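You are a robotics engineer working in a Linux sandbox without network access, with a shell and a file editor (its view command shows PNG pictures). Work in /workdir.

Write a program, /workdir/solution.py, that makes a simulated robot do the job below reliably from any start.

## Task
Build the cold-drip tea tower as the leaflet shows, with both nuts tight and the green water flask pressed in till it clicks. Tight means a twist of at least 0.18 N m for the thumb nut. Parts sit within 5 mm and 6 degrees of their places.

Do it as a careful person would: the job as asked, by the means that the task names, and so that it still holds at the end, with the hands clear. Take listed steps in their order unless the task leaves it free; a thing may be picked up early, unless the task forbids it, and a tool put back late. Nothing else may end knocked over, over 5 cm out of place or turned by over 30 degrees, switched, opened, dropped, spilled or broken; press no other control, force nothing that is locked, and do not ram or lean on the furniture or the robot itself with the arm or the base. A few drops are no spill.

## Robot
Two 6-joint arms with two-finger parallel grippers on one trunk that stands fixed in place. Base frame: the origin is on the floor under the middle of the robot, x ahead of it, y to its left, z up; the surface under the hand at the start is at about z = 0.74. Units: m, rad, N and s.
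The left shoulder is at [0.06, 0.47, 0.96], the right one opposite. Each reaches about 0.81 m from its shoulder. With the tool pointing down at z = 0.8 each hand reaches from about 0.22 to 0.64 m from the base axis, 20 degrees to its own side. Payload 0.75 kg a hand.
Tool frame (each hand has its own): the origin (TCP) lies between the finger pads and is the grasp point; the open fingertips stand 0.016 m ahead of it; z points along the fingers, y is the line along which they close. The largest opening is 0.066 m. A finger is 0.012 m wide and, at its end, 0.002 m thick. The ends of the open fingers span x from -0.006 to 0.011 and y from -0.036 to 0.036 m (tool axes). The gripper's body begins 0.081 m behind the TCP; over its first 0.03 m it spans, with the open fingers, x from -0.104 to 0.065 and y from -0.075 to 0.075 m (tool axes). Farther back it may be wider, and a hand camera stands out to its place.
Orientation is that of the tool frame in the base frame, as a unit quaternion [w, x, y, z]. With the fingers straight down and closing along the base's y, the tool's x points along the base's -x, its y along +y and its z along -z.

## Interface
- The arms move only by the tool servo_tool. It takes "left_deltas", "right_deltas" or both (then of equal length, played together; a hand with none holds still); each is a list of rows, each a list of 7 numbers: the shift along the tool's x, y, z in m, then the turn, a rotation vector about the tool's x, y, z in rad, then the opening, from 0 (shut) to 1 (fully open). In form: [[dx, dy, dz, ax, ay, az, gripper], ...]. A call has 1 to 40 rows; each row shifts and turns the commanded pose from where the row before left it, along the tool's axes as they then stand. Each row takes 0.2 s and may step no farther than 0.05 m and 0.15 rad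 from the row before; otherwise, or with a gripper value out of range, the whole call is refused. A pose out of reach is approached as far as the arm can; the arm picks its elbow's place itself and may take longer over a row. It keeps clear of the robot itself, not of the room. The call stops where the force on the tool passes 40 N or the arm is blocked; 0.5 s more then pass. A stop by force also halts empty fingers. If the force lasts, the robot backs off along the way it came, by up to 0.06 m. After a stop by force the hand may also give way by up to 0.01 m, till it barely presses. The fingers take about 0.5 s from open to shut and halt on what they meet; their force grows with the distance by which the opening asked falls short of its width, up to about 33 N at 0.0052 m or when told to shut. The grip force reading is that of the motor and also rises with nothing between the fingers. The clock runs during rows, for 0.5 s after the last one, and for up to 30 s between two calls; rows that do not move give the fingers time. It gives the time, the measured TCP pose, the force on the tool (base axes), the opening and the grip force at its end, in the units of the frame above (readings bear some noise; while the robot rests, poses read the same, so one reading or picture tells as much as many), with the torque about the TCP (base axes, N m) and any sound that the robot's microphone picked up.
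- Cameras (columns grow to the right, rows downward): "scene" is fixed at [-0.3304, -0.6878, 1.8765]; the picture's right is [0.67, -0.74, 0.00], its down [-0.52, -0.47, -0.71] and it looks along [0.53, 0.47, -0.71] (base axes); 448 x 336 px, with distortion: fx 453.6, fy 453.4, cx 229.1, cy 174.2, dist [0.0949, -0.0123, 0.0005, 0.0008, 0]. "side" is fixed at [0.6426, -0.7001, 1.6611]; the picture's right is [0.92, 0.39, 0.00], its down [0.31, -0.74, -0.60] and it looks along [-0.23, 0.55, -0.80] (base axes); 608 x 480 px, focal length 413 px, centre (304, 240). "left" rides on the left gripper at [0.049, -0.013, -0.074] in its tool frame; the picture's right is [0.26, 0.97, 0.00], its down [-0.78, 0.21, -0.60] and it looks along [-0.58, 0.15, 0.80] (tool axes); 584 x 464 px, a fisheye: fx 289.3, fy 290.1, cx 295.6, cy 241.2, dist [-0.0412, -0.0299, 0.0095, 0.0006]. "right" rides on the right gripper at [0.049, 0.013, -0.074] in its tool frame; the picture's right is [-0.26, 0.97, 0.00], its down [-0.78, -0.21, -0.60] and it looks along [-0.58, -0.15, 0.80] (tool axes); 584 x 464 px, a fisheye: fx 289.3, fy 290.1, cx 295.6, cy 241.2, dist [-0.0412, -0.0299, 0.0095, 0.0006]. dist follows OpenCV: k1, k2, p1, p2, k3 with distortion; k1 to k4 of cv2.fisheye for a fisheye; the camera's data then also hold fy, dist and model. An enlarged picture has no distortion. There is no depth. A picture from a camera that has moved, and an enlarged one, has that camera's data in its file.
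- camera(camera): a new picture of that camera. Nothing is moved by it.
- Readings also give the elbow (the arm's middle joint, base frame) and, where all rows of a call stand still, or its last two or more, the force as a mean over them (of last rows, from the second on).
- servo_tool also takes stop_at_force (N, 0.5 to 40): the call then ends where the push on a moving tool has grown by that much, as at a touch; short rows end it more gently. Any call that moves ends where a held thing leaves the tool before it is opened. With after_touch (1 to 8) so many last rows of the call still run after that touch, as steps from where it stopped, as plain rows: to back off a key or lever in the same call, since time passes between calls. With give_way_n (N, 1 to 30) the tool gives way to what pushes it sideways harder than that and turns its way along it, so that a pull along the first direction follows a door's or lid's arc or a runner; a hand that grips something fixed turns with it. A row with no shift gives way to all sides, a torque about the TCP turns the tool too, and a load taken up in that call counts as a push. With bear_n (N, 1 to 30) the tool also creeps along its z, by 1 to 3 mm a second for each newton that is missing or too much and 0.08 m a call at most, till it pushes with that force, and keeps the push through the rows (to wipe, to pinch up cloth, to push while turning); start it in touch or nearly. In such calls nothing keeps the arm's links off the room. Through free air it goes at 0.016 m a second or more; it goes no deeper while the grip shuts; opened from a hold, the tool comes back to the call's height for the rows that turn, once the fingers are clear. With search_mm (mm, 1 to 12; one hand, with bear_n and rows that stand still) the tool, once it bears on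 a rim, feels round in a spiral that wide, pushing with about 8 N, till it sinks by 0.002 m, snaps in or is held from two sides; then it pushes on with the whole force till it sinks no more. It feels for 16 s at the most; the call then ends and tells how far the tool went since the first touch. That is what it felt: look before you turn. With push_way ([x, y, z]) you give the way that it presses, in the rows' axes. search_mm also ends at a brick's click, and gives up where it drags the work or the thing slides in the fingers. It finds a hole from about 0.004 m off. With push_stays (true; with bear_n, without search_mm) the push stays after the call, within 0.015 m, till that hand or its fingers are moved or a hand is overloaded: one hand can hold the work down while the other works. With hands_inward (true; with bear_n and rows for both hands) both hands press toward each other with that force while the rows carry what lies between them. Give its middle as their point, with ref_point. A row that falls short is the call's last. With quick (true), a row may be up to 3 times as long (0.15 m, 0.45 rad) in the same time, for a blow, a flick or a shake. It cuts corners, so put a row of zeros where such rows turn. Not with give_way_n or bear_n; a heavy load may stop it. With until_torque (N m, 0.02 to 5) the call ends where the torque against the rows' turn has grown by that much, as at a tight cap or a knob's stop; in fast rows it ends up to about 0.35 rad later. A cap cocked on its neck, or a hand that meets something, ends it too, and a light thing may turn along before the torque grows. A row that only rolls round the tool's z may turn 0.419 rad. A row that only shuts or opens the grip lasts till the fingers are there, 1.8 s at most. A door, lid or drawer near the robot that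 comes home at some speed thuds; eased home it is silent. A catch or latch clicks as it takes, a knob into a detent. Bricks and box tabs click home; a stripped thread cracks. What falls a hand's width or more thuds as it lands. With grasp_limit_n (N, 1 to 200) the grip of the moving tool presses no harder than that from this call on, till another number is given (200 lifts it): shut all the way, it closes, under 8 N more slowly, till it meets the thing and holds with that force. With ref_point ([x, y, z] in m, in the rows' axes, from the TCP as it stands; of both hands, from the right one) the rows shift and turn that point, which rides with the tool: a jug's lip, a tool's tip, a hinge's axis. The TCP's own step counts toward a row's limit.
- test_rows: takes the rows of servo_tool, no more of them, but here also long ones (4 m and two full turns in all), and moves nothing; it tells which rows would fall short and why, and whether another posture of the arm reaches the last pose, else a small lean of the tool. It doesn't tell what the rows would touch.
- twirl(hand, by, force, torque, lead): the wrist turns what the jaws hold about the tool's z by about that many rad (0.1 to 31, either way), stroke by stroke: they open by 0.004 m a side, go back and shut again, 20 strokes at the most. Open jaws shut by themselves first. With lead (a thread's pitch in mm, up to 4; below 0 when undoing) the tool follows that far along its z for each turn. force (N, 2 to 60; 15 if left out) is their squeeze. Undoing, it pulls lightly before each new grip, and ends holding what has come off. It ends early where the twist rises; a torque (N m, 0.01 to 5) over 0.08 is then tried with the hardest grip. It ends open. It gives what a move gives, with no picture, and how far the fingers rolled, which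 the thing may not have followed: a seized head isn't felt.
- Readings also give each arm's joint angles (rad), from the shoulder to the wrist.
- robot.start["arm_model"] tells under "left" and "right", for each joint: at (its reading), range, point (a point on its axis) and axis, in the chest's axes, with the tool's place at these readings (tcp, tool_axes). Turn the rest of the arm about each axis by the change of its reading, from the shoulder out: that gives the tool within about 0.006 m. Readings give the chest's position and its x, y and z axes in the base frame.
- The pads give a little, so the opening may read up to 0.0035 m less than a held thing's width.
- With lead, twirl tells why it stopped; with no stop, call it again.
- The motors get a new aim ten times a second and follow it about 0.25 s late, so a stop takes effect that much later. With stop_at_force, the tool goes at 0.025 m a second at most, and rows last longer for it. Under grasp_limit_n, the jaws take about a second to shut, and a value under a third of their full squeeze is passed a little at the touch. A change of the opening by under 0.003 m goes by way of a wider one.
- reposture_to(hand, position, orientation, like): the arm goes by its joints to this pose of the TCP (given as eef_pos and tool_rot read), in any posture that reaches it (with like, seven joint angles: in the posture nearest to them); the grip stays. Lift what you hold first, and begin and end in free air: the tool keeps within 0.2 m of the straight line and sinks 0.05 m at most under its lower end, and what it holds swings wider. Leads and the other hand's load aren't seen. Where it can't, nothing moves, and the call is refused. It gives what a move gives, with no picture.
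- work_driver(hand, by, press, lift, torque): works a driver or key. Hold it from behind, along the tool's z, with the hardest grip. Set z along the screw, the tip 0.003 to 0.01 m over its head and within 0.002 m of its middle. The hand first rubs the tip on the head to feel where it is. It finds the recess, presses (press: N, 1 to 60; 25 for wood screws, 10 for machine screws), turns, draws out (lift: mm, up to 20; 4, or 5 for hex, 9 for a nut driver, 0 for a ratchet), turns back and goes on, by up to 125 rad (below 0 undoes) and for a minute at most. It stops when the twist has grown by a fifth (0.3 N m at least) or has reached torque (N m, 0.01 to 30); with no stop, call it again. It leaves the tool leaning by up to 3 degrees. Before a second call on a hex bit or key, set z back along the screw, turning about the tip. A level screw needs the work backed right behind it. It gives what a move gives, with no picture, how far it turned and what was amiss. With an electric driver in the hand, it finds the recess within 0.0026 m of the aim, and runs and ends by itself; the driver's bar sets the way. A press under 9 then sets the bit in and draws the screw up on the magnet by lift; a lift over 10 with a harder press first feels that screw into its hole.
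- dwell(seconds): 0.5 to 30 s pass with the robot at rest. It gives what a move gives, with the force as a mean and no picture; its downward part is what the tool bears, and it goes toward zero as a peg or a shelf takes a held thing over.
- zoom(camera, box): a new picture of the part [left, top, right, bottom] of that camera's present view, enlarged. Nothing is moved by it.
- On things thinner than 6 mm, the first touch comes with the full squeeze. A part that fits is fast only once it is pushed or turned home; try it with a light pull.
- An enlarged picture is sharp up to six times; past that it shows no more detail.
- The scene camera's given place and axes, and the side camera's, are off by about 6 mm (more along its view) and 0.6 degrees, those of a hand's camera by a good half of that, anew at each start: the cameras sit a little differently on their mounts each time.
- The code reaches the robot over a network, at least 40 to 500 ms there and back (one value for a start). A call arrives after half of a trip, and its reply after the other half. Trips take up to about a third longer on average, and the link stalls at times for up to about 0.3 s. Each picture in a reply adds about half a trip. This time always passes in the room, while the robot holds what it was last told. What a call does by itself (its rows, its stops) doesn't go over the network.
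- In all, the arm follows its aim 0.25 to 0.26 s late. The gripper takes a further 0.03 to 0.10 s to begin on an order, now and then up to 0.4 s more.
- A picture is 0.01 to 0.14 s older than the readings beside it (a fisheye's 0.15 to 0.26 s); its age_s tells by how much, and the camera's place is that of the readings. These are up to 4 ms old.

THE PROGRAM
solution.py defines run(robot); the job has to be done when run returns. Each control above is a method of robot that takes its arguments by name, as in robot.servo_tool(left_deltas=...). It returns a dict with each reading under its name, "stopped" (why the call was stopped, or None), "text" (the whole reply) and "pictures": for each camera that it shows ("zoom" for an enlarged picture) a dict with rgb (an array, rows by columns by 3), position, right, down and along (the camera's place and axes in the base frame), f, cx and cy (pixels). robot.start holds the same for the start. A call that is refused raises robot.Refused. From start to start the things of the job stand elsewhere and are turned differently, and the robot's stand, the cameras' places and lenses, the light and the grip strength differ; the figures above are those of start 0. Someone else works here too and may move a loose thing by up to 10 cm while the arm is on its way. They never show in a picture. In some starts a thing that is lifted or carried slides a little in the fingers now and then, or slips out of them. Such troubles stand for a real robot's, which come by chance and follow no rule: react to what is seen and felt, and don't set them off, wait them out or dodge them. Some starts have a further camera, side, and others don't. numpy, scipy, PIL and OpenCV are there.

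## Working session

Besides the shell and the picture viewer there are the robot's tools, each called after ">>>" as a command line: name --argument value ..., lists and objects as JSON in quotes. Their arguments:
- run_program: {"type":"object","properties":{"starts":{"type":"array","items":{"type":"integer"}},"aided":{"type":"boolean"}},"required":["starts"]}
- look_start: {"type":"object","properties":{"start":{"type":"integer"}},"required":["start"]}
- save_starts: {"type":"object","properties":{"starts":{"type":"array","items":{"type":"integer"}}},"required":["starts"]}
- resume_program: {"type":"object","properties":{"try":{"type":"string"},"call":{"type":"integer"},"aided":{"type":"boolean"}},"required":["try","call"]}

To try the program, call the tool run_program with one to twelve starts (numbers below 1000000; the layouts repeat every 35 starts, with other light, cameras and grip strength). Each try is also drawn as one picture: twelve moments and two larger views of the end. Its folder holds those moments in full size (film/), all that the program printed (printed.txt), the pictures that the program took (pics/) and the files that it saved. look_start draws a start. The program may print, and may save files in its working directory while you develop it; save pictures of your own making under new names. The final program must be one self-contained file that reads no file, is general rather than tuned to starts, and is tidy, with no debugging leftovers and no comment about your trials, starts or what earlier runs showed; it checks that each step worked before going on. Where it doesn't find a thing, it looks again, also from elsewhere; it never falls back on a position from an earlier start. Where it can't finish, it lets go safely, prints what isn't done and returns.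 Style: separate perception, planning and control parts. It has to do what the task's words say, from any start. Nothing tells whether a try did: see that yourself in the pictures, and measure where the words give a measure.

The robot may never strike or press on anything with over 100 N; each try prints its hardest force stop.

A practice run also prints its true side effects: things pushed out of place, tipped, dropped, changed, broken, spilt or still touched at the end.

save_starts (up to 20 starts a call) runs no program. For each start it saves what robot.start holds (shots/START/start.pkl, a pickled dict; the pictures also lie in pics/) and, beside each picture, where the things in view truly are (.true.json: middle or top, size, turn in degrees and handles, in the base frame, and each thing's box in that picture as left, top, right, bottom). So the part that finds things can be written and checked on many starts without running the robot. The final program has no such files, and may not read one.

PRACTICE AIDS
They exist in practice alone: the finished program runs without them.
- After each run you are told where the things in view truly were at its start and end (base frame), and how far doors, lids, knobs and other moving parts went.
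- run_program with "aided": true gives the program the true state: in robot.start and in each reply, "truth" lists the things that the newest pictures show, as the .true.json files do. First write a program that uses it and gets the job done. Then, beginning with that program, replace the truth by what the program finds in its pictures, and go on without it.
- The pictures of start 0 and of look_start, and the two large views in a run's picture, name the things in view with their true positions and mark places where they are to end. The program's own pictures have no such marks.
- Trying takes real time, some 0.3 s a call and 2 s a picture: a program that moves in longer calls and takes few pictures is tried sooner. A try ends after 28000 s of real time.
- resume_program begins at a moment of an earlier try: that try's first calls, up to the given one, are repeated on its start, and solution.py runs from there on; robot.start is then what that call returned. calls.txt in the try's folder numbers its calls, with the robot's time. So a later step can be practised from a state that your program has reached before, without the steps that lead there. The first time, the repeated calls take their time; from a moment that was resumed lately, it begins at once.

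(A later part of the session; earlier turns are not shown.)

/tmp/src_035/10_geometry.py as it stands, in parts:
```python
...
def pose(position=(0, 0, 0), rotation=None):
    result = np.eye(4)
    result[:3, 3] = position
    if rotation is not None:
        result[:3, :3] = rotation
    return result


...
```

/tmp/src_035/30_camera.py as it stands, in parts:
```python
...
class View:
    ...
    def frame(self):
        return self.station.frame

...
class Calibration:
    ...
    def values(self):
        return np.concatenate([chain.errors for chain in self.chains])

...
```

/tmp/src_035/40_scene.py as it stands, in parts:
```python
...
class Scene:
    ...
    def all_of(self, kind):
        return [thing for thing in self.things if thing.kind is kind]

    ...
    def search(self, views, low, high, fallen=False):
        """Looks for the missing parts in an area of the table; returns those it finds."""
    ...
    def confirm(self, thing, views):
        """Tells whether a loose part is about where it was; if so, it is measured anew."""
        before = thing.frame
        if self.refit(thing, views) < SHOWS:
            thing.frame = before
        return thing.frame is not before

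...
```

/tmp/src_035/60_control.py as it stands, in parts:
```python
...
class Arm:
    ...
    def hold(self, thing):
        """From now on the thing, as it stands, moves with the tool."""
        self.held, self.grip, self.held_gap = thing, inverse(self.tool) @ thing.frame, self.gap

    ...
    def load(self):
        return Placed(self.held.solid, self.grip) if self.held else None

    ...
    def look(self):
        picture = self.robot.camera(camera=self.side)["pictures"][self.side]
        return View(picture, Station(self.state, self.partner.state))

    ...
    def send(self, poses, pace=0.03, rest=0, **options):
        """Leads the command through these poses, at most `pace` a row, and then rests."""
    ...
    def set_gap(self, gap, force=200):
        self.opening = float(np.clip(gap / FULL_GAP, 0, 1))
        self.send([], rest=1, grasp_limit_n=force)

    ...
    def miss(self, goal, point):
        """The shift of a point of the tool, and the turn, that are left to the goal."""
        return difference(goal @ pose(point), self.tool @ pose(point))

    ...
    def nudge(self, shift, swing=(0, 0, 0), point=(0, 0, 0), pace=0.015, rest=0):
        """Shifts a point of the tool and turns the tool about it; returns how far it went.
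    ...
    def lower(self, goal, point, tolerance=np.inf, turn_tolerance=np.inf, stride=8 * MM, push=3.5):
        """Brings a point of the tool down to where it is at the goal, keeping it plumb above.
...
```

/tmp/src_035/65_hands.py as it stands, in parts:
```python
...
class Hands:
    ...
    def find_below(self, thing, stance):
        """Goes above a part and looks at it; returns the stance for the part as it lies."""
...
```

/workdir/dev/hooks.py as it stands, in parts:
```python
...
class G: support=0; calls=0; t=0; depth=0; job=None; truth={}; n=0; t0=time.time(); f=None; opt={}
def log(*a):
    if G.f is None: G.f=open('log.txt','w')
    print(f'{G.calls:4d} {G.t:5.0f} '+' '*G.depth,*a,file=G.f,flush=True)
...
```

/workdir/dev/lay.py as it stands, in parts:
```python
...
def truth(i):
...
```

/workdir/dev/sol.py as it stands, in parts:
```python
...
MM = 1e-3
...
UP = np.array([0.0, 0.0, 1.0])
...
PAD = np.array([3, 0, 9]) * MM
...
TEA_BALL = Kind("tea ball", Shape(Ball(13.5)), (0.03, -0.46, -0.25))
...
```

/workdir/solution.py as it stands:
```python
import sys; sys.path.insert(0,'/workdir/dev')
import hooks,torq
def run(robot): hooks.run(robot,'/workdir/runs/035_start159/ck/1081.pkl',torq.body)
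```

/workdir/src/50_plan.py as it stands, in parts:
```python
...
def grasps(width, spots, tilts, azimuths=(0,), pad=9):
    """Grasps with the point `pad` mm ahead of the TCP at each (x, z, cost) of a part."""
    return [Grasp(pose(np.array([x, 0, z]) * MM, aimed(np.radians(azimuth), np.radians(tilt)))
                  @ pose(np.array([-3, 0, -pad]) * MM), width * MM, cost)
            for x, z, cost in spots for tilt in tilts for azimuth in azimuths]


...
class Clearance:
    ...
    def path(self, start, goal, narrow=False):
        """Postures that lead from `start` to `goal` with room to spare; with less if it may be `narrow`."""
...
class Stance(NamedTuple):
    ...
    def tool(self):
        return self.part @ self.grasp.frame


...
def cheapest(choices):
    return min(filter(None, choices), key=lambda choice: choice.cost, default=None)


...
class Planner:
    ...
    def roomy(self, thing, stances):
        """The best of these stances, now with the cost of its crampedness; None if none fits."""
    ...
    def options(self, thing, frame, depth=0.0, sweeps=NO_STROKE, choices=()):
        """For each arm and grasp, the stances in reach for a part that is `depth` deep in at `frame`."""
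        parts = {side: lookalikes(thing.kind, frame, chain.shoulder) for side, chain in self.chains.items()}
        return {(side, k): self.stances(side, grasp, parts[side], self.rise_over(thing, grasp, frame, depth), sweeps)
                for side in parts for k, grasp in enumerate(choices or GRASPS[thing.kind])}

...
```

```bash
cd /workdir && sed -n '152,365p;394,600p' src/50_plan.py
```

```text
        if load is not None:
            self.hand = np.vstack([self.hand, carry(load.frame, load.solid.skin)])
            self.margins = np.r_[self.margins, np.zeros(len(load.solid.skin))]
        self.limb = skin_of(ARM_PIECE, 24 * MM)
        self.margins = np.r_[self.margins, np.full(len(self.limb), 12 * MM)]

    def at(self, q):
        points = np.vstack([carry(self.chain.tool(q), self.hand),
                            carry(self.chain.limbs(q)[0], self.limb)])
        room = min(self.PLENTY, (points[:, 2] - self.floor - self.margins).min())
        near = cdist(self.middles, points) < self.reaches[:, None] + self.PLENTY
        for k in np.flatnonzero(near.any(1)):
            room = min(room, (self.obstacles[k].distance(points[near[k]]) - self.margins[near[k]]).min())
        return room

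    def path(self, start, goal, narrow=False):
        """Postures that lead from `start` to `goal` with room to spare; with less if it may be `narrow`."""
        ends = np.array([start, goal])
        allowed = np.array([self.at(start), self.at(goal)]) - 2 * MM

        def travel(a, b):
            return length((b - a) * [0.6, 0.6, 0.45, 0.15, 0.2, 0.1])

        def free(a, b, room):
            count = int(travel(a, b) / room) + 2
            shares = np.linspace(0, 1, count)[np.argsort((np.arange(count) * 0.618 + 0.5) % 1)]
            return all(self.at(q) >= min(room, *(allowed + 0.15 * travel(ends, q)))
                       for q in a + shares[:, None] * (b - a))

        for room, count in ((20 * MM, 60), (12 * MM, 250), (6 * MM, 400))[:2 + narrow]:
            stops = self._detours(start, goal, count)
            stops = np.vstack([ends] + [q for q in stops if self.at(q) >= room])
            cost, checked = travel(stops[:, None], stops) + 3 * self._skimming(stops) + 0.03, set()
            for _ in range(6 * count):
                total, previous = dijkstra(cost, indices=1, return_predecessors=True)
                if np.isinf(total[0]):
                    break
                route = [0]
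                while route[-1] != 1:
                    route.append(previous[route[-1]])
                for a, b in itertools.pairwise(route):
                    if (a, b) not in checked and not free(stops[a], stops[b], room):
                        cost[a, b] = cost[b, a] = 0
                        break
                    checked.add((a, b))
                else:
                    return stops[route[1:]]
        raise NoWay(f"the {self.chain.side} arm has no free path")

    def _skimming(self, stops):
        """For each pair of postures, how far the hand goes low among the loose parts, which may have been moved.

        Bending the wrist the other way counts as a long way.
        """
        tools = [self.chain.tool(q) for q in stops]
        low = np.interp([carry(tool, self.hand)[:, 2].min() - TABLE_Z for tool in tools], [0.09, 0.12], [1, 0])
        places = np.array([carry(tool, np.outer([0, -HAND_LENGTH], UP))[:, :2].ravel() for tool in tools])
        return (cdist(places, places) + 0.2 * (np.outer(stops[:, 4], stops[:, 4]) < 0)) * (low[:, None] + low) / 2

    def _detours(self, start, goal, count):
        """Postures above and behind both ends, and scattered between them."""
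        random, stops = np.random.default_rng(count), []
        for q in (start, goal):
            tool = self.chain.tool(q)
            stops += [self.chain.joints(raised(tool, up) @ pose((0, 0, -back)), q[4] < 0)
                      for up in (0, 0.04, 0.1, 0.2) for back in (0, 0.05, 0.12) if up or back]
        between = start + np.clip(random.uniform(-0.2, 1.2, (count, 1)), 0, 1) * (goal - start)
        scatter = random.normal([0, -0.3, 0.1, 0, 0, 0], 0.3, (count, 6))
        scatter[200:] /= 3
        stops = np.vstack([stops, between + scatter])
        return stops[((stops > JOINT_LOW + 0.08) & (stops < JOINT_HIGH - 0.08)).all(1)
                     & (stops[:, 2] > 0.5) & (np.abs(stops[:, 4]) > 0.25) & (stops[:, 1] > -0.9)]


# ======================================================================================
# Planning: taking, setting down and watching
# ======================================================================================

class Stance(NamedTuple):
    """How an arm holds a part where it stands.

    It comes and goes by `rise` straight above, and can turn the part clockwise by `sweep`.
    """

    cost: float
    side: str
    grasp: Grasp
    part: np.ndarray
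    flipped: bool
    rise: float
    sweep: float

    @property
    def tool(self):
        return self.part @ self.grasp.frame


class Move(NamedTuple):
    """A part is fitted, set down elsewhere or towed, from one stance to the other."""

    cost: float
    how: str
    thing: Thing
    take: Stance
    put: Stance


def cheapest(choices):
    return min(filter(None, choices), key=lambda choice: choice.cost, default=None)


def towed(frame, hook, way, count):
    """The poses of a flat part as its point `hook` is drawn along the table, `way` at a time."""
    frames = [frame]
    for _ in range(count):
        lever = frame[:3, :3] @ hook
        axes = about_z(np.cross(lever, way)[2] / (0.08 ** 2 + lever @ lever)) @ frame[:3, :3]
        frames.append(frame := pose(carry(frame, hook) + way - axes @ hook, axes))
    return frames


def passes(part, rise, sweep, spacing):
    """Poses that a part passes as it is raised, and as it is turned."""
    return np.array([raised(part, height) for height in np.linspace(0, rise, 2 + int(rise / spacing))]
                    + [spun(part, -angle) for angle in np.arange(sweep, 0, -10 * spacing)])


class Planner:
    def __init__(self, scene, chains):
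        self.scene, self.chains = scene, chains
        self.failures = collections.Counter()

    def obstacles(self, *left_out):
        return self.scene.furniture + [thing for thing in self.scene.things if thing not in left_out]

    def shun(self, stance):
        """Makes a way of holding a part that has failed less welcome."""
        self.failures[stance.side, id(stance.grasp)] += 1

    def supposing(self, gone=(), steps=()):
        """A planner for the scene without some things, and with some more steps done."""
        other = copy.copy(self)
        other.scene = scene = copy.copy(self.scene)
        scene.things, scene.built = [thing for thing in scene.things if thing not in gone], dict(scene.built)
        for step in steps:
            scene.things.append(Thing(step.kind, other.seat(step)))
            scene.built[scene.things[-1]] = scene.things[-1].frame
        return other

    def seat(self, step):
        """The pose in which a step's part belongs, on the parts as they now stand."""
        plinth = self.scene.all_of(PLINTH)[0].frame
        yaw = wrap(heading(plinth[:3, 0]) + np.pi / 2, np.pi) - np.pi / 2
        place = carry(pose(plinth[:3, 3], about_z(yaw)), np.array([step.aside, 0, step.height]) * MM)
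        spots = np.array([carry(thing.frame, UP * step.height * MM) for thing in self.scene.built
                          if thing.kind is step.support])
        if step.support is POST and not step.aside:
            place, yaw = spots.mean(0), yaw + wrap(heading(spots[1] - spots[0]) - yaw, np.pi)
        elif step.support is not PLINTH:
            place = spots[length((spots - place)[:, :2]).argmin()]
        return pose(place, about_z(yaw))

    def stances(self, side, grasp, parts, rise, sweeps=NO_STROKE):
        """The stances within an arm's reach for a part in any of these poses, the easiest first."""
        tools = parts @ grasp.frame
        parts, found = parts[(np.abs(tools[:, 2, 1]) < 0.55) & (tools[:, 2, 2] < 0.4)], []
        dislike = 12 * (parts @ grasp.frame)[:, 2, 1] ** 2 + self.failures[side, id(grasp)]
        for (sweep, extra), flipped in itertools.product(sweeps, (False, True)) if len(parts) else ():
            postures = self.chains[side].joints(passes(parts, rise, sweep, 0.04) @ grasp.frame, flipped)
            found += [Stance(cost + extra, side, grasp, part, flipped, rise, sweep)
                      for cost, part in zip(strain(postures).max(0) + dislike, parts) if cost < np.inf]
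        return sorted(found, key=lambda stance: stance.cost)

    def roomy(self, thing, stances):
        """The best of these stances, now with the cost of its crampedness; None if none fits."""
        best = None
        if stances:
            chain = self.chains[stances[0].side]
            clearance = Clearance(chain, opening_for(stances[0].grasp.width), self.obstacles(thing))
        for stance in stances:
            if best and stance.cost > best.cost - 0.3:
                break
            room = np.inf
            for part in passes(stance.part, stance.rise, stance.sweep, 0.03):
                if room > 0:
                    room = min(room, clearance.at(chain.joints(part @ stance.grasp.frame, stance.flipped)))
            cost = stance.cost + np.exp(-room / (4 * MM))
            if room > 0 and (not best or cost < best.cost):
                best = stance._replace(cost=cost)
        return best

    @staticmethod
    def rise_over(thing, grasp, frame, depth):
        """How far the hand must rise to have its fingertips above a part, or the part out."""
        top = carry(frame, thing.solid.skin)[:, 2].max()
        sunk = max(top - carry(frame @ grasp.frame, PAD)[2], 0)
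        if not depth:
            return sunk + 40 * MM
        return max(depth, sunk * (thing.kind is not POST)) + 25 * MM

    def options(self, thing, frame, depth=0.0, sweeps=NO_STROKE, choices=()):
        """For each arm and grasp, the stances in reach for a part that is `depth` deep in at `frame`."""
        parts = {side: lookalikes(thing.kind, frame, chain.shoulder) for side, chain in self.chains.items()}
        return {(side, k): self.stances(side, grasp, parts[side], self.rise_over(thing, grasp, frame, depth), sweeps)
                for side in parts for k, grasp in enumerate(choices or GRASPS[thing.kind])}

    def effort(self, thing):
        """The cost of taking a part where it is, or EASY if it is less than that."""
        least = np.inf
        for stances in self.options(thing, thing.frame).values():
            if least > EASY and (stance := self.roomy(thing, stances)):
                least = min(least, stance.cost)
        return max(least, EASY)

    def next_move(self, step):
        """A move that brings one of the step's parts on its way, or takes another out of its way."""
        move, things = self.bring(step), self.scene.loose(step.kind)
        if move and move.cost < DEAD_END:
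            return move
        others = [other for other in self.scene.loose(*GRASPS) if other is not things[0]]
        others.sort(key=lambda other: length(other.middle[:2] - HANDOVER) if move else gap_between(things[0], other))
        for count, other in enumerate(others[:5], 1):
            freed = self.supposing(gone=others[:count]).bring(step)
            if freed and freed.cost < (DEAD_END if move else np.inf) and (clearing := self.aside(other)):
                return clearing
        if not move:
            raise Setback(f"no arm can bring the {step.kind.name}")
        return move

    def bring(self, step):
        things = self.scene.loose(step.kind)
        resort = self.righting if step.kind in WAISTS and things[0].frame[2, 2] < 0.9 else self.tow
        return cheapest(self.transfer(thing, step) for thing in things) or resort(things[0])

    def hemmed_in(self):
        """The loose parts that the growing tower will make hard to reach."""
        loose, steps = self.scene.loose(*GRASPS), STEPS[len(self.scene.built) - 1:]
        now = self.supposing(loose)
        for index, step in enumerate(steps):
            later = self.supposing(loose, steps[:index])
            for thing in self.scene.loose(step.kind):
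                if later.effort(thing) > now.effort(thing) + 0.3:
                    yield thing

    def transfer(self, thing, step):
        """The move that fits a part; None if there is none.

        Where no arm can both take and fit it with ease, it is first set down elsewhere.
        """
        seat, depth, known = self.seat(step), (step.depth + step.lead_in) * MM, {}
        at_seat = length((thing.frame - seat)[:2, 3]) < 15 * MM
        sources = self.options(thing, thing.frame, depth * at_seat)
        targets = self.options(thing, seat, depth)
        cost, take, put = self.carry_between(thing, sources, targets, known)
        best, found = Move(cost - 3.0, "fit", thing, take, put), 0
        for spot in self.free_spots(thing) if cost > 5.0 and self.effort(thing) < np.inf else ():
            between = self.options(thing, spot)
            onward = min(self.carry_between(thing, between, targets, known)[0], DEAD_END + 100 * abs(spot[1, 3]))
            if onward < best.cost:
                cost, take, put = self.carry_between(thing, sources, between, known)
                found += onward + cost < DEAD_END
                best = cheapest([best, Move(onward + cost / 2, "set down", thing, take, put)])
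            if found >= 12:
                break
        return best if best.take else None

    def crowding(self, thing, spot):
        """How close a part would be to the others, and to where it is now, if it were set down at a spot."""
        gaps = [gap_between(Thing(thing.kind, spot), other) - 0.08 * (other in self.scene.built)
                for other in self.obstacles()]
        return np.exp(-np.array(gaps) / 0.04).sum() + 0.5 * (abs(spot[1, 3]) < 0.2)

    def roomy_spots(self, thing):
        return sorted(self.free_spots(thing, 0.5), key=lambda spot: self.crowding(thing, spot))

    def aside(self, thing):
        """A move that sets a part down in a roomy place, in easy reach; None if there is none."""
        sources, known = self.options(thing, thing.frame), {}
        pairs = (self.carry_between(thing, sources, self.options(thing, spot), known)
                 for spot in self.roomy_spots(thing))
        moves = (Move(3 * self.crowding(thing, put.part) + cost, "set down", thing, take, put)
                 for cost, take, put in pairs if take)
        return cheapest(itertools.islice(moves, 12))

    def righting(self, thing):
        """A move that sets a fallen part down as nearly upright as the hand can turn it; None if there is none."""
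        options = self.options(thing, thing.frame, choices=grasps_all_round(thing.kind)).values()
        takes = [take for stances in options if (take := self.roomy(thing, stances))]
        places = [spot[:3, 3] for spot in self.roomy_spots(thing)
                  if self.scene.on_mat(Thing(thing.kind, spot), 45 * MM)]

        def laying(take, tilt):
            laid = resting(thing.solid, about_y(tilt) @ about_z(np.pi / 2 - heading(take.grasp.frame[:3, 1])))
            parts = [pose(place, about_z(heading(place - self.chains[take.side].shoulder) + yaw)) @ laid
                     for place in [place for place in places if place[1] * SIDES[take.side] > 0][:20]
                     for yaw in np.arange(8) * np.pi / 4]
            put = self.roomy(thing, self.stances(take.side, take.grasp, np.reshape(parts, (-1, 4, 4)), 70 * MM)[:8])
            return put and Move(take.cost + put.cost + laid[2, 3] / (4 * MM), "set down", thing, take, put)

        moves = (cheapest(laying(take, tilt) for take in takes for tilt in {lean, -lean}) for lean in thing.kind.leans)
        return cheapest(itertools.islice(filter(None, moves), 2))

    def tow(self, thing):
        """A move that draws a shelf into reach by one of its holes; None if there is none."""
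        wrists = np.array([carry(grasp.frame, -UP * HAND_LENGTH) for grasp in GRASPS[thing.kind]])
        shoulders = [chain.shoulder for chain in self.chains.values()]

        def stretch_to(frame):
            return cdist(carry(frame, np.vstack([wrists, wrists * [-1, 1, 1]])), shoulders).min()

        def room_at(frame):
            return min(gap_between(Thing(thing.kind, frame), other) for other in self.obstacles(thing))

        ends, least = [], min(12 * MM, room_at(thing.frame))
        homeward = heading(min(shoulders - thing.middle, key=length))
        for hole, azimuth in itertools.product(thing.solid.holes, homeward + np.radians(range(-50, 51, 10))):
            hook = np.r_[hole.centre, 8 * MM if hole.half[0] > 10 * MM else 11 * MM]
            for count, frame in enumerate(towed(thing.frame, hook, about_z(azimuth)[:, 0] * 10 * MM, 24)):
                if room_at(frame) < least:
                    break
                if count % 2 and stretch_to(frame) < stretch_to(thing.frame) - 20 * MM:
                    ends.append((40 * max(stretch_to(frame), 0.52) + count / 20 + 3 * MM / hole.half[0],
                                 carry(thing.frame, hook), carry(frame, hook), frame))
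        for _, start, end, frame in sorted(ends, key=lambda end: end[0]):
            if take := self.hooking(thing, start, end):
                grasp = take.grasp._replace(frame=inverse(frame) @ pose(end) @ take.grasp.frame)
                return Move(0, "tow", thing, take, take._replace(part=frame, grasp=grasp))
        return None

    def hooking(self, thing, start, end):
        """A stance in which the shut fingers can go from one point to another; None if there is none."""
        track = np.array([pose(point + UP * up) for point in np.linspace(start, end, 6) for up in (0, 40 * MM)])
        for side, chain in self.chains.items():
            choices = [(strain(postures).max() + self.failures[side, id(hook)], hook, flipped, postures)
                       for hook in HOOKS for flipped in (False, True)
                       for postures in [chain.joints(track @ hook.frame, flipped)]]
            clearance = Clearance(chain, 0, self.obstacles(thing))
            for cost, hook, flipped, postures in sorted(choices, key=lambda choice: choice[0]):
                if cost < np.inf and all(clearance.at(q) > 2.5 * MM for q in postures):
                    return Stance(cost, side, hook, track[0], flipped, 40 * MM, 0.0)
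        return None

    def free_spots(self, thing, width=0.3):
        """Poses on the table, clear of everything, where a part may be set down for a while."""
        kind, random = thing.kind, np.random.default_rng(0)
        guesses = random.uniform([0.27, -width, -np.pi], [0.56, width, np.pi], (2500 if kind.period else 400, 3))
        obstacles, count = self.obstacles(thing), 0
        for x, y, yaw in guesses[np.argsort(length(np.abs(guesses[:, :2]) - [0.35, width - 0.3]))]:
            spot = Thing(kind, pose((x, y, TABLE_Z), about_z(yaw)) @ kind.rest)
            if (count < 150 and self.scene.on_mat(spot)
                    and all(gap_between(spot, other) > 20 * MM for other in obstacles)):
                count += 1
                yield spot.frame

    def viewpoint(self, side, gap, spots, obstacles, azimuths, slope, subjects=()):
        """The cost and the posture of a good view of the spots; no posture if there is none.

        The camera should look along one of the azimuths, and down at about that slope. The arm
        keeps clear of the obstacles, which may also hide the spots, and of the subjects.
        """
        chain, middle, random = self.chains[side], spots.mean(0), np.random.default_rng(1)
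        nearest = 0.15 + 0.8 * length(spots - middle).max()
        low, high = [-np.pi, slope - 0.4, nearest, -np.pi, -0.3], [np.pi, slope + 0.5, nearest + 0.2, np.pi, 0.4]
        guesses = random.uniform(low, high, (4000, 5))
        angles = np.c_[guesses[:, 0], np.pi / 2 + guesses[:, 1], guesses[:, 3]]
        looks = Rotation.from_euler("ZYZ", angles)
        cameras = np.tile(pose(), (len(guesses), 1, 1))
        cameras[:, :3, 3] = middle - looks.apply(UP) * guesses[:, 2:3]
        cameras[:, :3, :3] = (looks * Rotation.from_euler("X", -guesses[:, 4:])).as_matrix()
        postures = chain.joints(cameras @ inverse(chain.eye()))
        cost = strain(postures) + 8 * (guesses[:, 2] - nearest) + 2 * (guesses[:, 1] - slope) ** 2
        cost += 2.5 * (1 - np.cos(guesses[:, :1] - azimuths).max(1))
        clearance, best = Clearance(chain, gap, [*obstacles, *subjects]), (np.inf, None)
        for k in np.argsort(cost)[:250]:
            if cost[k] >= best[0]:
                break
            if clearance.at(postures[k]) >= 25 * MM:
                hidden = unit(within(cameras[k], spots))[:, 2] < 0.75
                for screen in obstacles + arm_pieces(chain, postures[k], gap)[:2]:
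                    hidden |= screen.hides(spots, cameras[k, :3, 3], 0)
                if cost[k] + 4 * hidden.mean() < best[0]:
                    best = cost[k] + 4 * hidden.mean(), postures[k]
        return best
```

```bash
cd /workdir && cat > /tmp/bb.py <<'E'
import glob,pickle,numpy as np,os
for d in sorted(glob.glob('runs/035_*')+glob.glob('runs/031_*')+glob.glob('runs/029_*')):
    out=[];last=None
    for f in sorted(glob.glob(d+'/m/*tower*.pkl')):
        T=pickle.load(open(f,'rb'))['truth'];T=T['things'] if isinstance(T,dict) and 'things' in T else T
        b=[x for x in T if 'ball' in x['name']];s=[x for x in T if 'sieve' in x['name']]
        if b and s and b[0]['centre'][2]>0.9:
            o=(np.array(b[0]['centre'])-s[0]['centre'])*1e3
            if b[0]['centre'][2]>0.95: out=[f'held({o[0]:.0f},{o[1]:.0f})'];continue
            if last is None or np.hypot(*(o-last)[:2])>2: out.append(f"{os.path.basename(f)[:-4].replace('_tower','')}({o[0]:.0f},{o[1]:.0f})");last=o
            size=b[0]['size']
    print(d[5:],' '.join(out))
print(size)
E
./q /tmp/bb.py
```

```text
029_start106 held(-1,-1) 0517_spreader(0,0)
029_start107 held(1,0) 0604_spreader(-1,-1) 1012_nut(-2,1)
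029_start108 
029_start110 held(-1,0) 0587_spreader(-1,0) 1303_nut(-4,0)
029_start112 held(0,0) 0800_spreader(1,-1)
029_start119 held(-1,0) 0588_spreader(-1,2) 1161_nut(5,-1)
029_start121 held(-1,-1) 0499_spreader(0,0)
029_start122 held(-1,0) 0723_spreader(0,-1)
029_start18 held(0,0) 0566_spreader(-1,3)
029_start19 held(0,-1) 0562_spreader(-2,0)
029_start44 held(1,1) 0484_spreader(-1,0)
029_start76 held(0,0) 0636_spreader(-1,1)
031_start108 held(-1,0) 0668_spreader(0,0)
031_start122 held(0,0) 0538_spreader(-2,-5)
031_start140 held(1,1) 0528_spreader(0,0)
031_start142 held(0,0) 0594_spreader(-2,0)
031_start147 held(0,1) 0738_spreader(-5,-3)
031_start149 held(0,0) 0511_spreader(-1,0)
031_start150 held(-1,0) 0607_spreader(1,0)
031_start152 held(-1,-1) 0584_spreader(0,0)
031_start155 held(-1,1) 0718_spreader(1,0)
031_start159 held(-1,-1) 0623_spreader(-1,-1) 1166_nut(5,-1)
035_start107 held(-1,1) 0606_spreader(0,1)
035_start119 held(-1,1) 0562_spreader(-2,1)
035_start140 held(-1,0) 0565_spreader(-1,0)
035_start147 held(0,0) 0568_spreader(0,0)
035_start159 held(0,-1) 0542_spreader(-1,0) 1087_nut(6,0)
035_start175 held(-1,0) 0532_spreader(-1,0)
035_start176 held(0,1) 0490_spreader(5,-3)
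035_start179 held(0,0) 0624_spreader(0,0)
035_start181 held(-1,0) 0665_spreader(-1,1)
035_start188 held(0,0) 0558_spreader(1,-1)
035_start191 held(-1,0) 0525_spreader(3,-5)
035_start192 held(-1,0) 0471_spreader(-1,1)
[0.027, 0.027, 0.027]
```

```bash
cd /workdir && for r in 035_start176 035_start191 031_start122 031_start147 035_start147 029_start122 035_start188 035_start179 035_start175 029_start18; do echo == $r; ./lg $r | awk '/STEP tea ball/{f=1} /STEP drip spr/{f=0} f' | grep -E "plan fit|measure|gap|lower" | awk '/plan fit/{print} {a[NR]=$0} END{for(i=NR-2;i<=NR;i++)print a[i]}' | sed 's/change \[[^]]*\]//; s/q\[[^]]*\]//g' | cut -c1-140; done
```

```text
== 035_start176
 439 551 plan fit ball l c0.6 t30 at [522 350 765]  > l c0.6 t30 at [525 56 985] 
 464 593 measure ball 0.71  off seat [-0.4 1.4 7.4 -2.2 -1 -0] true [531 53 980] y-50.0 t0
 467 598 lower l miss [0.9 0.4 0.8 7.5 7.2 -3.8] F [3.6 -4.4 1.2]
 468 599 gap l (0.047,) 47.2
== 035_start191
 478 667 plan fit ball r c0.5 t30 at [303 26 765]  > r c0.5 t30 at [482 -47 985] 
 502 712 measure ball 0.79  off seat [-0.8 -0.8 6.6 0.3 1.4 0] true [479 -49 980] y-127.0 t0
 504 716 lower r miss [0.4 -0 -0.6 -7.2 3.2 -2.7] F [3.7 4.7 1.7]
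 505 717 gap r (0.047,) 46.9
== 031_start122
 488 662 plan fit ball r c0.7 t50 at [362 -328 763]  > r c0.7 t50 at [522 -3 984] 
 513 711 measure ball 0.78  off seat [0.2 -0.4 4.4 -6.2 7.1 0] true [530 0 978] y10.0 t1
 516 716 lower r miss [0.1 0 -0.8 9.4 -7.9 5.5] F [-3 -6.1 -1]
 517 717 gap r (0.047,) 47.3
== 031_start147
 616 950 plan fit ball r c0.3 t-30 at [294 -203 762]  > r c0.7 t-30 at [516 -148 983] 
 665 1034 gap r (0.066,) 66.1
 666 1035 gap r (0.0661,) 66.1
 669 1039 gap r (0.066,) 66.1
== 035_start147
 520 798 plan fit ball r c0.3 t-30 at [294 -203 762]  > r c0.7 t-30 at [516 -149 983] 
 544 837 measure ball 0.84  off seat [-0.3 0.2 5.9 2 3.9 -0] true [530 -151 979] y101.0 t0
 546 841 lower r miss [0.1 0.1 -0.8 -2.8 -3.8 -4.8] F [0.8 1.7 1.6]
 547 842 gap r (0.047,) 47.6
== 029_start122
 677 814 plan fit ball r c0.7 t50 at [362 -328 763]  > r c0.7 t50 at [523 -4 984] 
 701 862 measure ball 0.75  off seat [-0.5 -0.4 5.9 -3.7 1.1 0] true [530 -2 979] y-8.0 t1
 702 864 lower r miss [0.6 1.3 -1 1.3 0.6 4.7] F [1.4 2.6 1.9]
 703 866 gap r (0.047,) 47.6
== 035_start188
 506 724 plan fit ball r c0.4 t-40 at [281 -373 760]  > r c0.7 t-40 at [466 -51 981] 
 533 775 measure ball 0.92  off seat [-0.4 0.6 7.6 5.4 -0.8 0] true [480 -50 980] y37.0 t1
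 536 780 lower r miss [-0.2 0.7 0.2 -14.5 4.5 2.7] F [2.9 4.1 0.7]
 537 781 gap r (0.047,) 46.9
== 035_start179
 576 780 plan fit ball r c0.6 t40 at [458 -218 764]  > r c0.6 t40 at [571 -103 985] 
 601 811 measure ball 0.78  off seat [0.5 -0.1 8.4 12.9 -0.8 0] true [580 -100 982] y-84.0 t0
 604 816 lower r miss [-0.2 0.4 -1.2 -14.5 1.9 -2.7] F [2 0 1.6]
 605 817 gap r (0.047,) 46.8
== 035_start175
 484 670 plan fit ball r c0.5 t30 at [282 -13 765]  > r c0.5 t30 at [478 -53 985] 
 508 709 measure ball 0.75  off seat [-0.3 -0.6 8.1 -4.3 -10.8 0] true [479 -51 981] y-58.0 t0
 511 713 lower r miss [0.3 0.3 -0.5 -1.4 15.8 -5.3] F [3.3 2.3 1.5]
 512 714 gap r (0.047,) 47.2
== 029_start18
 514 696 plan fit ball r c0.3 t-40 at [438 -500 761]  > r c0.9 t-40 at [474 6 981] 
 540 741 measure ball 0.76  off seat [0.5 -0.3 8.5 7.6 2.3 0] true [482 0 981] y54.0 t1
 544 747 lower r miss [0.8 -0 -0.1 -12.1 0.7 4.4] F [0.8 1.3 2.4]
 545 748 gap r (0.047,) 46.8
```

```bash
cd /workdir && ls runs/035_start176/ck | sort -n | head -3; cat > dev/drops.py <<'E'
import hooks
from hooks import *
def body(job):
    hands=job.hands;ball=job.scene.all_of(TEA_BALL)[0];pl=job.planner
    g=grasps(27,[(0,14,0)],[30],pad=11)
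    st=cheapest(pl.roomy(ball,s) for s in pl.options(ball,ball.frame,choices=g).values())
    def true():
        T=G.truth['things'] if isinstance(G.truth,dict) and 'things' in G.truth else G.truth
        return np.array([x for x in T if 'ball' in x['name']][0]['centre'])
    arm=hands.arms[st.side];st=hands.find_below(ball,st);t0=true()
    V=[(10,.047,200,11),(10,.047,10,11),(10,.066,200,11),(3,.066,3,11),(10,.047,200,7)]
    for k in range(60):
        f,gap,f2,pad=v=V[k%len(V)]
        s=st._replace(grasp=grasps(27,[(0,14,0)],[30],pad=pad)[0],part=pose(ball.frame[:3,3],st.part[:3,:3]))
        arm.lower(s.tool,PAD,1.2*MM,.03,stride=30*MM);arm.set_gap(0,f);g0=arm.gap
        aside=arm.tool[:3,1]*(arm.tool[:3,1]@arm.miss(s.tool,PAD)[:3]);ball.frame=pose(-aside)@s.part;arm.hold(ball)
        arm.nudge(UP*55*MM);arm.nudge(-UP*3*MM);held=ball.frame;arm.held=None
        arm.set_gap(gap,f2);arm.send([],rest=5);view=arm.look()
        ball.frame=pose((true()-t0)*[1,1,0])@s.part;t0=true();ok=job.scene.confirm(ball,[view])
        d=(ball.frame-held)[:3,3]@s.part[:3,:3]*1e3
        log('DROP',v,ok,f'{g0*1e3:.1f} {d[0]:.1f} {d[1]:.1f}')
E
printf "import sys; sys.path.insert(0,'/workdir/dev')\nimport hooks,drops\ndef run(robot): hooks.run(robot,'/workdir/runs/035_start176/ck/52.pkl',drops.body)\n" > solution.py; ./p -c "import drops"
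```

```text
52.pkl
110.pkl
169.pkl
```

>>> resume_program --try "035_start176" --call 52 --aided true

```text
start 176: the program ran to its end; ended at 188 s after 77 calls; force stops 0; side effects: none; picture: runs/038_start176/film.png
truly, at the start (base frame, m): tower post middle [0.48, 0.19, 0.751], turned -87.0 degrees; tower post middle [0.498, 0.249, 0.751], turned -89.0 degrees; square-holed shelf middle [0.539, -0.108, 0.746], turned 4.0 degrees; round-holed shelf middle [0.666, -0.199, 0.746], turned 177.0 degrees; glass carafe middle [0.547, 0.479, 0.782], turned -41.0 degrees; china funnel middle [0.362, 0.338, 0.75], turned 178.0 degrees; leaf chamber middle [0.643, 0.453, 0.777], turned 40.0 degrees; tall sieve middle [0.59, 0.345, 0.769], turned -173.0 degrees; rolled tea ball middle [0.527, 0.344, 0.754], turned -114.0 degrees; drip spreader middle [0.364, -0.134, 0.748], turned -43.0 degrees; brass dripper middle [0.403, -0.417, 0.76], turned -38.0 degrees; walnut lid middle [0.485, -0.223, 0.753], turned -105.0 degrees; thumb nut middle [0.3, 0.25, 0.753], turned -64.0 degrees; thumb nut middle [0.361, 0.091, 0.753], turned 171.0 degrees; green water flask middle [0.376, -0.261, 0.784], turned 90.0 degrees; tiny dish middle [0.36, -0.025, 0.746], turned -90.0 degrees
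truly, at the end (base frame, m): tower post middle [0.48, 0.19, 0.751], turned -87.0 degrees; tower post middle [0.498, 0.249, 0.751], turned -89.0 degrees; square-holed shelf middle [0.539, -0.108, 0.746], turned 4.0 degrees; round-holed shelf middle [0.666, -0.199, 0.746], turned 177.0 degrees; glass carafe middle [0.547, 0.479, 0.782], turned -41.0 degrees; china funnel middle [0.362, 0.338, 0.75], turned 178.0 degrees; leaf chamber middle [0.643, 0.453, 0.777], turned 40.0 degrees; tall sieve middle [0.59, 0.345, 0.769], turned -173.0 degrees; rolled tea ball middle [0.475, 0.397, 0.753], turned -124.0 degrees; drip spreader middle [0.364, -0.134, 0.748], turned -43.0 degrees; brass dripper middle [0.403, -0.417, 0.76], turned -38.0 degrees; walnut lid middle [0.485, -0.223, 0.753], turned -105.0 degrees; thumb nut middle [0.3, 0.25, 0.753], turned -64.0 degrees; thumb nut middle [0.361, 0.091, 0.753], turned 171.0 degrees; green water flask middle [0.376, -0.261, 0.784], turned 90.0 degrees; marble plinth middle [0.53, 0.05, 0.755], turned -90.0 degrees
^^^^^^^^^^^^^^^^^^^^^^^^
               for twist in [order - wanted] * int(reversing) + [order]], pace, rest)
               ^^^^^^^^^^^^^^^^^^^^^^^^^^^^^^^^^^^^^^^^^^^^^^^^^^^^^^^^^^^^^^^^^^^^^^
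  File "/workdir/dev/sol.py", line 2119, in send
    self._check(self.robot.servo_tool(**{f"{self.side}_deltas": rows[first:first + 40]}, **options))
    ~~~~~~~~~~~^^^^^^^^^^^^^^^^^^^^^^^^^^^^^^^^^^^^^^^^^^^^^^^^^^^^^^^^^^^^^^^^^^^^^^^^^^^^^^^^^^^^^
  File "/workdir/dev/sol.py", line 2057, in _check
    raise Lost(lost, "slipped out of the fingers")
sol.Lost: the tea ball slipped out of the fingers
```

```bash
cd /workdir && ./lg 038_start176 | grep -E "DROP" | sed 's/.*DROP //' | awk -F') ' '{split($2,a," "); r[$1]=r[$1] " (" a[3] "," a[4] ")" (a[1]=="True"?"":"?")} END{for(k in r)print k,r[k]}'; ./lg 038_start176 | grep -E "SETBACK|Error"
```

```text
(10, 0.047, 10, 11  (9.4,25.5) (7.3,-13.6)
(10, 0.066, 200, 11  (5.6,14.0) (-16.1,30.1)
(10, 0.047, 200, 11  (-0.6,0.0) (2.7,-6.0)
(3, 0.066, 3, 11  (0.3,-0.2)
(10, 0.047, 200, 7  (-6.5,13.6)
 129 188 SETBACK nudge the tea ball slipped out of the fingers
```

```bash
cd /workdir && ./lg 038_start176 120 130 | cut -c1-200; python3 - <<'E'
s=open('dev/drops.py').read()
i=s.index("    V=[")
s=s[:i]+'''    V=[(10,[(.047,200)]),(10,[(0,2),(.047,2)]),(10,[(0,1),(.047,1)]),(10,[(.031,10)]),(5,[(.047,5)])];home=ball.middle
    for k in range(45):
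        f,seq=v=V[k%len(V)]
        s=st._replace(part=pose(ball.frame[:3,3],st.part[:3,:3]))
        arm.opening=.047/FULL_GAP
        arm.lower(s.tool,PAD,1.2*MM,.03,stride=30*MM);arm.set_gap(0,f);g0=[arm.gap]
        aside=arm.tool[:3,1]*(arm.tool[:3,1]@arm.miss(s.tool,PAD)[:3]);ball.frame=pose(-aside)@s.part;arm.hold(ball);arm.held=None
        try:
            arm.nudge(UP*55*MM+(home-ball.middle)*[1,1,0]);arm.nudge(-UP*3*MM)
            for gap,f2 in seq: arm.set_gap(gap,f2);g0.append(arm.gap)
        except Setback: v='slip';arm.set_gap(.047)
        held=arm.tool@arm.grip;arm.send([],rest=10);view=arm.look()
        ball.frame=pose((true()-t0)*[1,1,0])@s.part;t0=true();ok=job.scene.confirm(ball,[view])
        d=(ball.frame-held)[:3,3]@s.part[:3,:3]*1e3
        log('DROP',v,'|',f'({d[0]:.0f},{d[1]:.0f})'+'?'*(not ok),'|',np.array(g0)*1e3)
'''
open('dev/drops.py','w').write(s)
E
```

```text
 120 175  nudge l [0 0 55] went [1.1 0.6 54.5] F [0.4 0.2 -2.8] -2.7
 121 176  nudge l [0 0 -3] went [-2.2 -0.1 -3.6] F [4 0.8 -1.8] -0.5
 122 177 gap l (0.066, 200) 65.8
 124 179 confirm ball True 1.00 [0.4 -1.3 0 -0 -0 -0] [475.5 370.3 753.5]
 124 179 DROP (10, 0.066, 200, 11) True 26.1 -16.1 30.1
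 125 180  nudge l [-30.8 -14.6 0] went [-29.7 -14.1 3.7] F [4.3 0.4 -1.6] -0.2
 126 181  nudge l [-1.2 -0.5 -30] went [-2.8 -1.1 -27.4] F [1.4 -0.1 2] 2.5
 127 182  nudge l [1.6 0.6 -23.7] went [1.7 -0.5 -25.3] F [-2.9 -0.9 2.4] 1.0
 127 182 lower l miss [0.5 0.9 1.6 12.2 3.1 19.7] F [-3 0.5 2.4]
 128 186 gap l (0, 3) 26.3
 129 188 TEXT servo_tool stopped in row 5 (left hand): the held thing left the tool; the commanded pose is now the measured one ['stopped in row 5 (left hand): the held thing left the tool; the comman
 129 188 SETBACK nudge the tea ball slipped out of the fingers
 129 188 Traceback (most recent call last):
 File "/workdir/dev/hooks.py", line 118, in run
 try: body(job) if body else job.run()
 ~~~~^^^^^
 File "/workdir/dev/drops.py", line 17, in body
 arm.nudge(UP*55*MM);arm.nudge(-UP*3*MM);held=ball.frame;arm.held=None
 ~~~~~~~~~^^^^^^^^^^
 File "/workdir/dev/hooks.py", line 34, in f
 try: r=old(*a,**k)
 ~~~^^^^^^^^
 File "/workdir/dev/sol.py", line 2208, in nudge
 self.send([nudged(self.command @ pose(point), twist) @ inverse(pose(point))
 ~~~~~~~~~^^^^^^^^^^^^^^^^^^^^^^^^^^^^^^^^^^^^^^^^^^^^^^^^^^^^^^^^^^^^^^^^^^
 for twist in [order - wanted] * int(reversing) + [order]], pace, rest)
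 ^^^^^^^^^^^^^^^^^^^^^^^^^^^^^^^^^^^^^^^^^^^^^^^^^^^^^^^^^^^^^^^^^^^^^^
 File "/workdir/dev/sol.py", line 2119, in send
 self._check(self.robot.servo_tool(**{f"{self.side}_deltas": rows[first:first + 40]}, **options))
 ~~~~~~~~~~~^^^^^^^^^^^^^^^^^^^^^^^^^^^^^^^^^^^^^^^^^^^^^^^^^^^^^^^^^^^^^^^^^^^^^^^^^^^^^^^^^^^^^
 File "/workdir/dev/sol.py", line 2057, in _check
 raise Lost(lost, "slipped out of the fingers")
sol.Lost: the tea ball slipped out of the fingers

 129 188 CHECKPOINT END real 86 cpu 2 07:50
```

>>> resume_program --try "035_start176" --call 52 --aided true

```text
start 176: the program ran to its end; ended at 655 s after 406 calls; force stops 0; side effects: none; picture: runs/039_start176/film.png
truly, at the start (base frame, m): tower post middle [0.48, 0.19, 0.751], turned -87.0 degrees; tower post middle [0.498, 0.249, 0.751], turned -89.0 degrees; square-holed shelf middle [0.539, -0.108, 0.746], turned 4.0 degrees; round-holed shelf middle [0.666, -0.199, 0.746], turned 177.0 degrees; glass carafe middle [0.547, 0.479, 0.782], turned -41.0 degrees; china funnel middle [0.362, 0.338, 0.75], turned 178.0 degrees; leaf chamber middle [0.643, 0.453, 0.777], turned 40.0 degrees; tall sieve middle [0.59, 0.345, 0.769], turned -173.0 degrees; rolled tea ball middle [0.527, 0.344, 0.754], turned -114.0 degrees; drip spreader middle [0.364, -0.134, 0.748], turned -43.0 degrees; brass dripper middle [0.403, -0.417, 0.76], turned -38.0 degrees; walnut lid middle [0.485, -0.223, 0.753], turned -105.0 degrees; thumb nut middle [0.3, 0.25, 0.753], turned -64.0 degrees; thumb nut middle [0.361, 0.091, 0.753], turned 171.0 degrees; green water flask middle [0.376, -0.261, 0.784], turned 90.0 degrees; tiny dish middle [0.36, -0.025, 0.746], turned -90.0 degrees
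truly, at the end (base frame, m): tower post middle [0.48, 0.19, 0.751], turned -87.0 degrees; tower post middle [0.498, 0.249, 0.751], turned -89.0 degrees; square-holed shelf middle [0.539, -0.108, 0.746], turned 4.0 degrees; round-holed shelf middle [0.666, -0.199, 0.746], turned 177.0 degrees; glass carafe middle [0.547, 0.479, 0.782], turned -41.0 degrees; china funnel middle [0.362, 0.338, 0.75], turned 178.0 degrees; leaf chamber middle [0.643, 0.453, 0.777], turned 40.0 degrees; tall sieve middle [0.573, 0.365, 0.769], turned -116.0 degrees; rolled tea ball middle [0.59, 0.272, 0.753], turned -21.0 degrees; drip spreader middle [0.364, -0.134, 0.748], turned -43.0 degrees; brass dripper middle [0.403, -0.417, 0.76], turned -38.0 degrees; walnut lid middle [0.485, -0.223, 0.753], turned -105.0 degrees; thumb nut middle [0.3, 0.25, 0.753], turned -64.0 degrees; thumb nut middle [0.361, 0.091, 0.753], turned 171.0 degrees; green water flask middle [0.376, -0.261, 0.784], turned 90.0 degrees; tower leaflet middle [0.804, 0.279, 0.873], turned -91.0 degrees
```

```bash
cd /workdir && ./lg 039_start176 | grep -E "DROP" | sed 's/.*DROP //' | awk -F'|' '{r[$1]=r[$1] $2; g[$1]=$3} END{for(k in r)print k,r[k],g[k]}'; ./lg 039_start176 | grep -E "SETBACK|Error" | cut -c1-150
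```

```text
(10, [(0.031, 10)])   (15,46)  (-2,-0)  (-0,-1)  (-0,0)  (6,3)  (31,16)  (52,46)  (-50,-19)?  (-16,-38)   [26 31]
(10, [(0, 2), (0.047, 2)])   (-0,0)  (-5,-74)  (-0,-0)  (-0,0)  (0,-1)  (10,7)  (49,17)  (-1,-1)  (-2,5)   [26.3 26.2 47.4]
(5, [(0.047, 5)])   (-6,-1)  (-10,23)  (-1,1)  (-2,-50)  (-0,-0)  (50,21)  (52,42)  (-1,-1)  (-29,-92)   [26.3 47.3]
(10, [(0.047, 200)])   (-0,-0)  (-0,0)  (-0,0)  (1,-0)  (0,-0)  (23,-14)  (47,24)  (1,-1)  (-0,-1)   [26.3 46.9]
(10, [(0, 1), (0.047, 1)])   (1,-0)  (-30,-13)  (7,-1)  (-0,0)  (5,-22)  (17,19)  (51,43)  (-0,-0)  (2,-124)   [26.4 27.2 47.1]
```

```bash
cd /workdir && python3 - <<'E'
s=open('dev/drops.py').read()
i=s.index("    V=[");j=s.index("    for k in range(45)")
s=s[:i]+'''    V=[(10,[(.047,200)]),(10,[(0,200),(.047,200)]),(10,[(.066,200)]),(10,[(0,200),(.066,200)]),(10,[(0.024,200),(.066,200)])];home=np.array([.455,.375,0])
'''+s[j:].replace('range(45)','range(70)').replace("rest=10","rest=16")
open('dev/drops.py','w').write(s)
E
```

```text
(no output)
```

>>> resume_program --try "035_start176" --call 52 --aided true

```text
start 176: the program ran to its end; ended at 1016 s after 643 calls; force stops 0; side effects: none; picture: runs/040_start176/film.png
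truly, at the start (base frame, m): tower post middle [0.48, 0.19, 0.751], turned -87.0 degrees; tower post middle [0.498, 0.249, 0.751], turned -89.0 degrees; square-holed shelf middle [0.539, -0.108, 0.746], turned 4.0 degrees; round-holed shelf middle [0.666, -0.199, 0.746], turned 177.0 degrees; glass carafe middle [0.547, 0.479, 0.782], turned -41.0 degrees; china funnel middle [0.362, 0.338, 0.75], turned 178.0 degrees; leaf chamber middle [0.643, 0.453, 0.777], turned 40.0 degrees; tall sieve middle [0.59, 0.345, 0.769], turned -173.0 degrees; rolled tea ball middle [0.527, 0.344, 0.754], turned -114.0 degrees; drip spreader middle [0.364, -0.134, 0.748], turned -43.0 degrees; brass dripper middle [0.403, -0.417, 0.76], turned -38.0 degrees; walnut lid middle [0.485, -0.223, 0.753], turned -105.0 degrees; thumb nut middle [0.3, 0.25, 0.753], turned -64.0 degrees; thumb nut middle [0.361, 0.091, 0.753], turned 171.0 degrees; green water flask middle [0.376, -0.261, 0.784], turned 90.0 degrees; tiny dish middle [0.36, -0.025, 0.746], turned -90.0 degrees
truly, at the end (base frame, m): tower post middle [0.48, 0.19, 0.751], turned -87.0 degrees; tower post middle [0.498, 0.249, 0.751], turned -89.0 degrees; square-holed shelf middle [0.539, -0.108, 0.746], turned 4.0 degrees; round-holed shelf middle [0.666, -0.199, 0.746], turned 177.0 degrees; glass carafe middle [0.547, 0.479, 0.782], turned -41.0 degrees; china funnel middle [0.362, 0.338, 0.75], turned 178.0 degrees; leaf chamber middle [0.643, 0.453, 0.777], turned 40.0 degrees; tall sieve middle [0.59, 0.345, 0.769], turned -173.0 degrees; rolled tea ball middle [0.454, 0.379, 0.753], turned -33.0 degrees; drip spreader middle [0.364, -0.134, 0.748], turned -43.0 degrees; brass dripper middle [0.403, -0.417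, 0.76], turned -38.0 degrees; walnut lid middle [0.485, -0.223, 0.753], turned -105.0 degrees; thumb nut middle [0.3, 0.25, 0.753], turned -64.0 degrees; thumb nut middle [0.361, 0.091, 0.753], turned 171.0 degrees; green water flask middle [0.376, -0.261, 0.784], turned 90.0 degrees; marble plinth middle [0.53, 0.05, 0.755], turned -90.0 degrees
```

```bash
cd /workdir && ./lg 040_start176 | grep -E "DROP" | sed 's/.*DROP //' | awk -F'|' '{r[$1]=r[$1] $2; g[$1]=$3} END{for(k in r)print k,r[k],g[k]}'; ./lg 040_start176 | grep -E "SETBACK|Error" | cut -c1-150
```

```text
(10, [(0, 200), (0.066, 200)])   (-0,-1)  (1,-0)  (0,-0)  (-0,0)  (-1,-0)  (-0,-0)  (-8,-10)  (-0,-2)  (0,-0)  (24,18)  (-1,-1)  (19,0)  (79,-46)?  (-13,-16)   [25.8 24.1 66.1]
(10, [(0, 200), (0.047, 200)])   (0,-0)  (-1,-7)  (-0,-0)  (-1,-0)  (-1,-15)  (-1,-0)  (-1,0)  (6,-13)  (0,-0)  (-22,-18)  (0,0)  (-0,-1)  (-1,0)  (-1,-0)   [24.8 24.2 47.3]
(10, [(0.024, 200), (0.066, 200)])   (0,-1)  (0,0)  (-1,6)  (-0,-7)  (17,-6)  (0,-0)  (-4,63)  (1,-0)  (0,-0)  (-1,-0)  (-1,0)  (-0,-0)  (4,4)   [25.9 25.8 65.8]
slip   (-1,-3)   [24.8]
(10, [(0.066, 200)])   (-0,6)  (-0,-1)  (0,-1)  (-0,-6)  (-1,-20)  (31,35)  (25,33)  (6,53)  (-1,-0)  (-0,0)  (-0,-0)  (-11,-7)  (-14,-58)  (-17,-10)   [25 66.2]
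(10, [(0.047, 200)])   (-21,55)  (-0,6)  (21,-1)  (0,-1)  (-0,-8)  (-0,-1)  (4,5)  (3,-23)  (-1,-1)  (-6,16)  (10,7)  (-0,0)  (-1,-1)  (-15,-16)   [26.1 46.9]
 643 941 SETBACK nudge stopped in row 8 (left hand): the held thing left the tool; the commanded pose is now the measured one
```

```bash
cd /workdir && cat > /tmp/c.py <<'E'
import re,numpy as np,glob
for r in ('039','040'):
    rows=[]
    for l in open(f'runs/{r}_start176/log.txt'):
        m=re.search(r'lower l miss \[(.*?)\]',l)
        if m: miss=[float(x) for x in m[1].split()]
        m=re.search(r'DROP (.*) \| \((\S+),(\S+?)\)\?? \| \[(.*)\]',l)
        if m and '200' in m[1]: rows.append((float(m[4].split()[0]),round(np.hypot(float(m[2]),float(m[3]))),miss[2]))
    print(' '.join(f'{g}/{z:.0f}:{d}' for g,d,z in sorted(rows)))
for d in sorted(glob.glob('runs/035_*')+glob.glob('runs/031_*')+glob.glob('runs/029_*')):
    print(d[5:].replace('start',''),[x for x in re.findall(r'gap . \(0, 10\) (\S+)',open(d+'/log.txt').read()) if float(x)>10],end='; ')
E
./q /tmp/c.py
```

```text
24.3/1:1 24.8/-0:0 24.8/0:0 25.0/2:0 25.6/-0:1 26.0/1:0 26.0/2:27 26.3/-0:1 30.5/-11:53
24.2/0:1 24.3/2:0 24.3/1:1 24.3/-1:17 24.4/0:0 24.4/1:0 24.4/1:1 24.8/1:1 24.8/0:15 24.8/1:20 25.0/1:20 25.3/2:2 25.8/-0:0 25.8/1:0 25.8/-0:12 25.8/1:14 25.8/0:21 25.9/0:1 25.9/-1:6 25.9/-0:6 25.9/1:6 26.0/-0:1 26.0/0:1 26.0/2:7 26.0/1:59 26.1/-0:1 26.1/-0:1 26.1/0:13 26.1/0:18 26.1/0:22 26.1/0:91 26.2/0:0 26.2/0:1 26.2/0:1 26.2/2:28 26.3/-1:0 26.3/-0:0 26.3/1:0 26.3/1:0 26.3/-1:1 26.3/1:6 26.3/0:8 26.3/-1:19 26.3/1:53 26.4/-1:0 26.4/-1:1 26.4/0:1 26.4/2:1 26.4/2:1 26.4/-0:30 26.4/-1:60 26.5/-0:0 26.5/-1:1 26.5/2:1 26.5/0:7 26.5/1:13 26.5/1:63 26.6/0:0 26.6/0:0 26.6/1:0 26.6/-0:6 26.6/-0:6 26.6/1:41 26.6/2:47 26.7/0:1 26.7/0:21 26.8/-0:1 26.8/0:23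 26.9/1:1
029_106 ['26.0']; 029_107 ['24.8']; 029_108 []; 029_110 ['26.1']; 029_112 ['24.4']; 029_119 ['24.3']; 029_121 ['26.3']; 029_122 ['26.2']; 029_18 ['26.0', '25.7']; 029_19 ['25.8']; 029_44 ['24.3']; 029_76 ['25.8']; 031_108 ['25.9']; 031_122 ['25.9']; 031_140 ['26.1']; 031_142 ['24.9']; 031_147 ['24.3']; 031_149 ['24.5']; 031_150 ['26.1']; 031_152 ['26.2']; 031_155 ['24.9']; 031_159 ['25.9']; 035_107 ['24.8']; 035_119 ['24.4']; 035_140 ['25.3']; 035_147 ['24.4']; 035_159 ['25.8']; 035_175 ['26.4']; 035_176 ['24.4']; 035_179 ['25.2']; 035_181 ['25.9']; 035_188 ['26.0']; 035_191 ['26.1']; 035_192 ['26.1']; 
```

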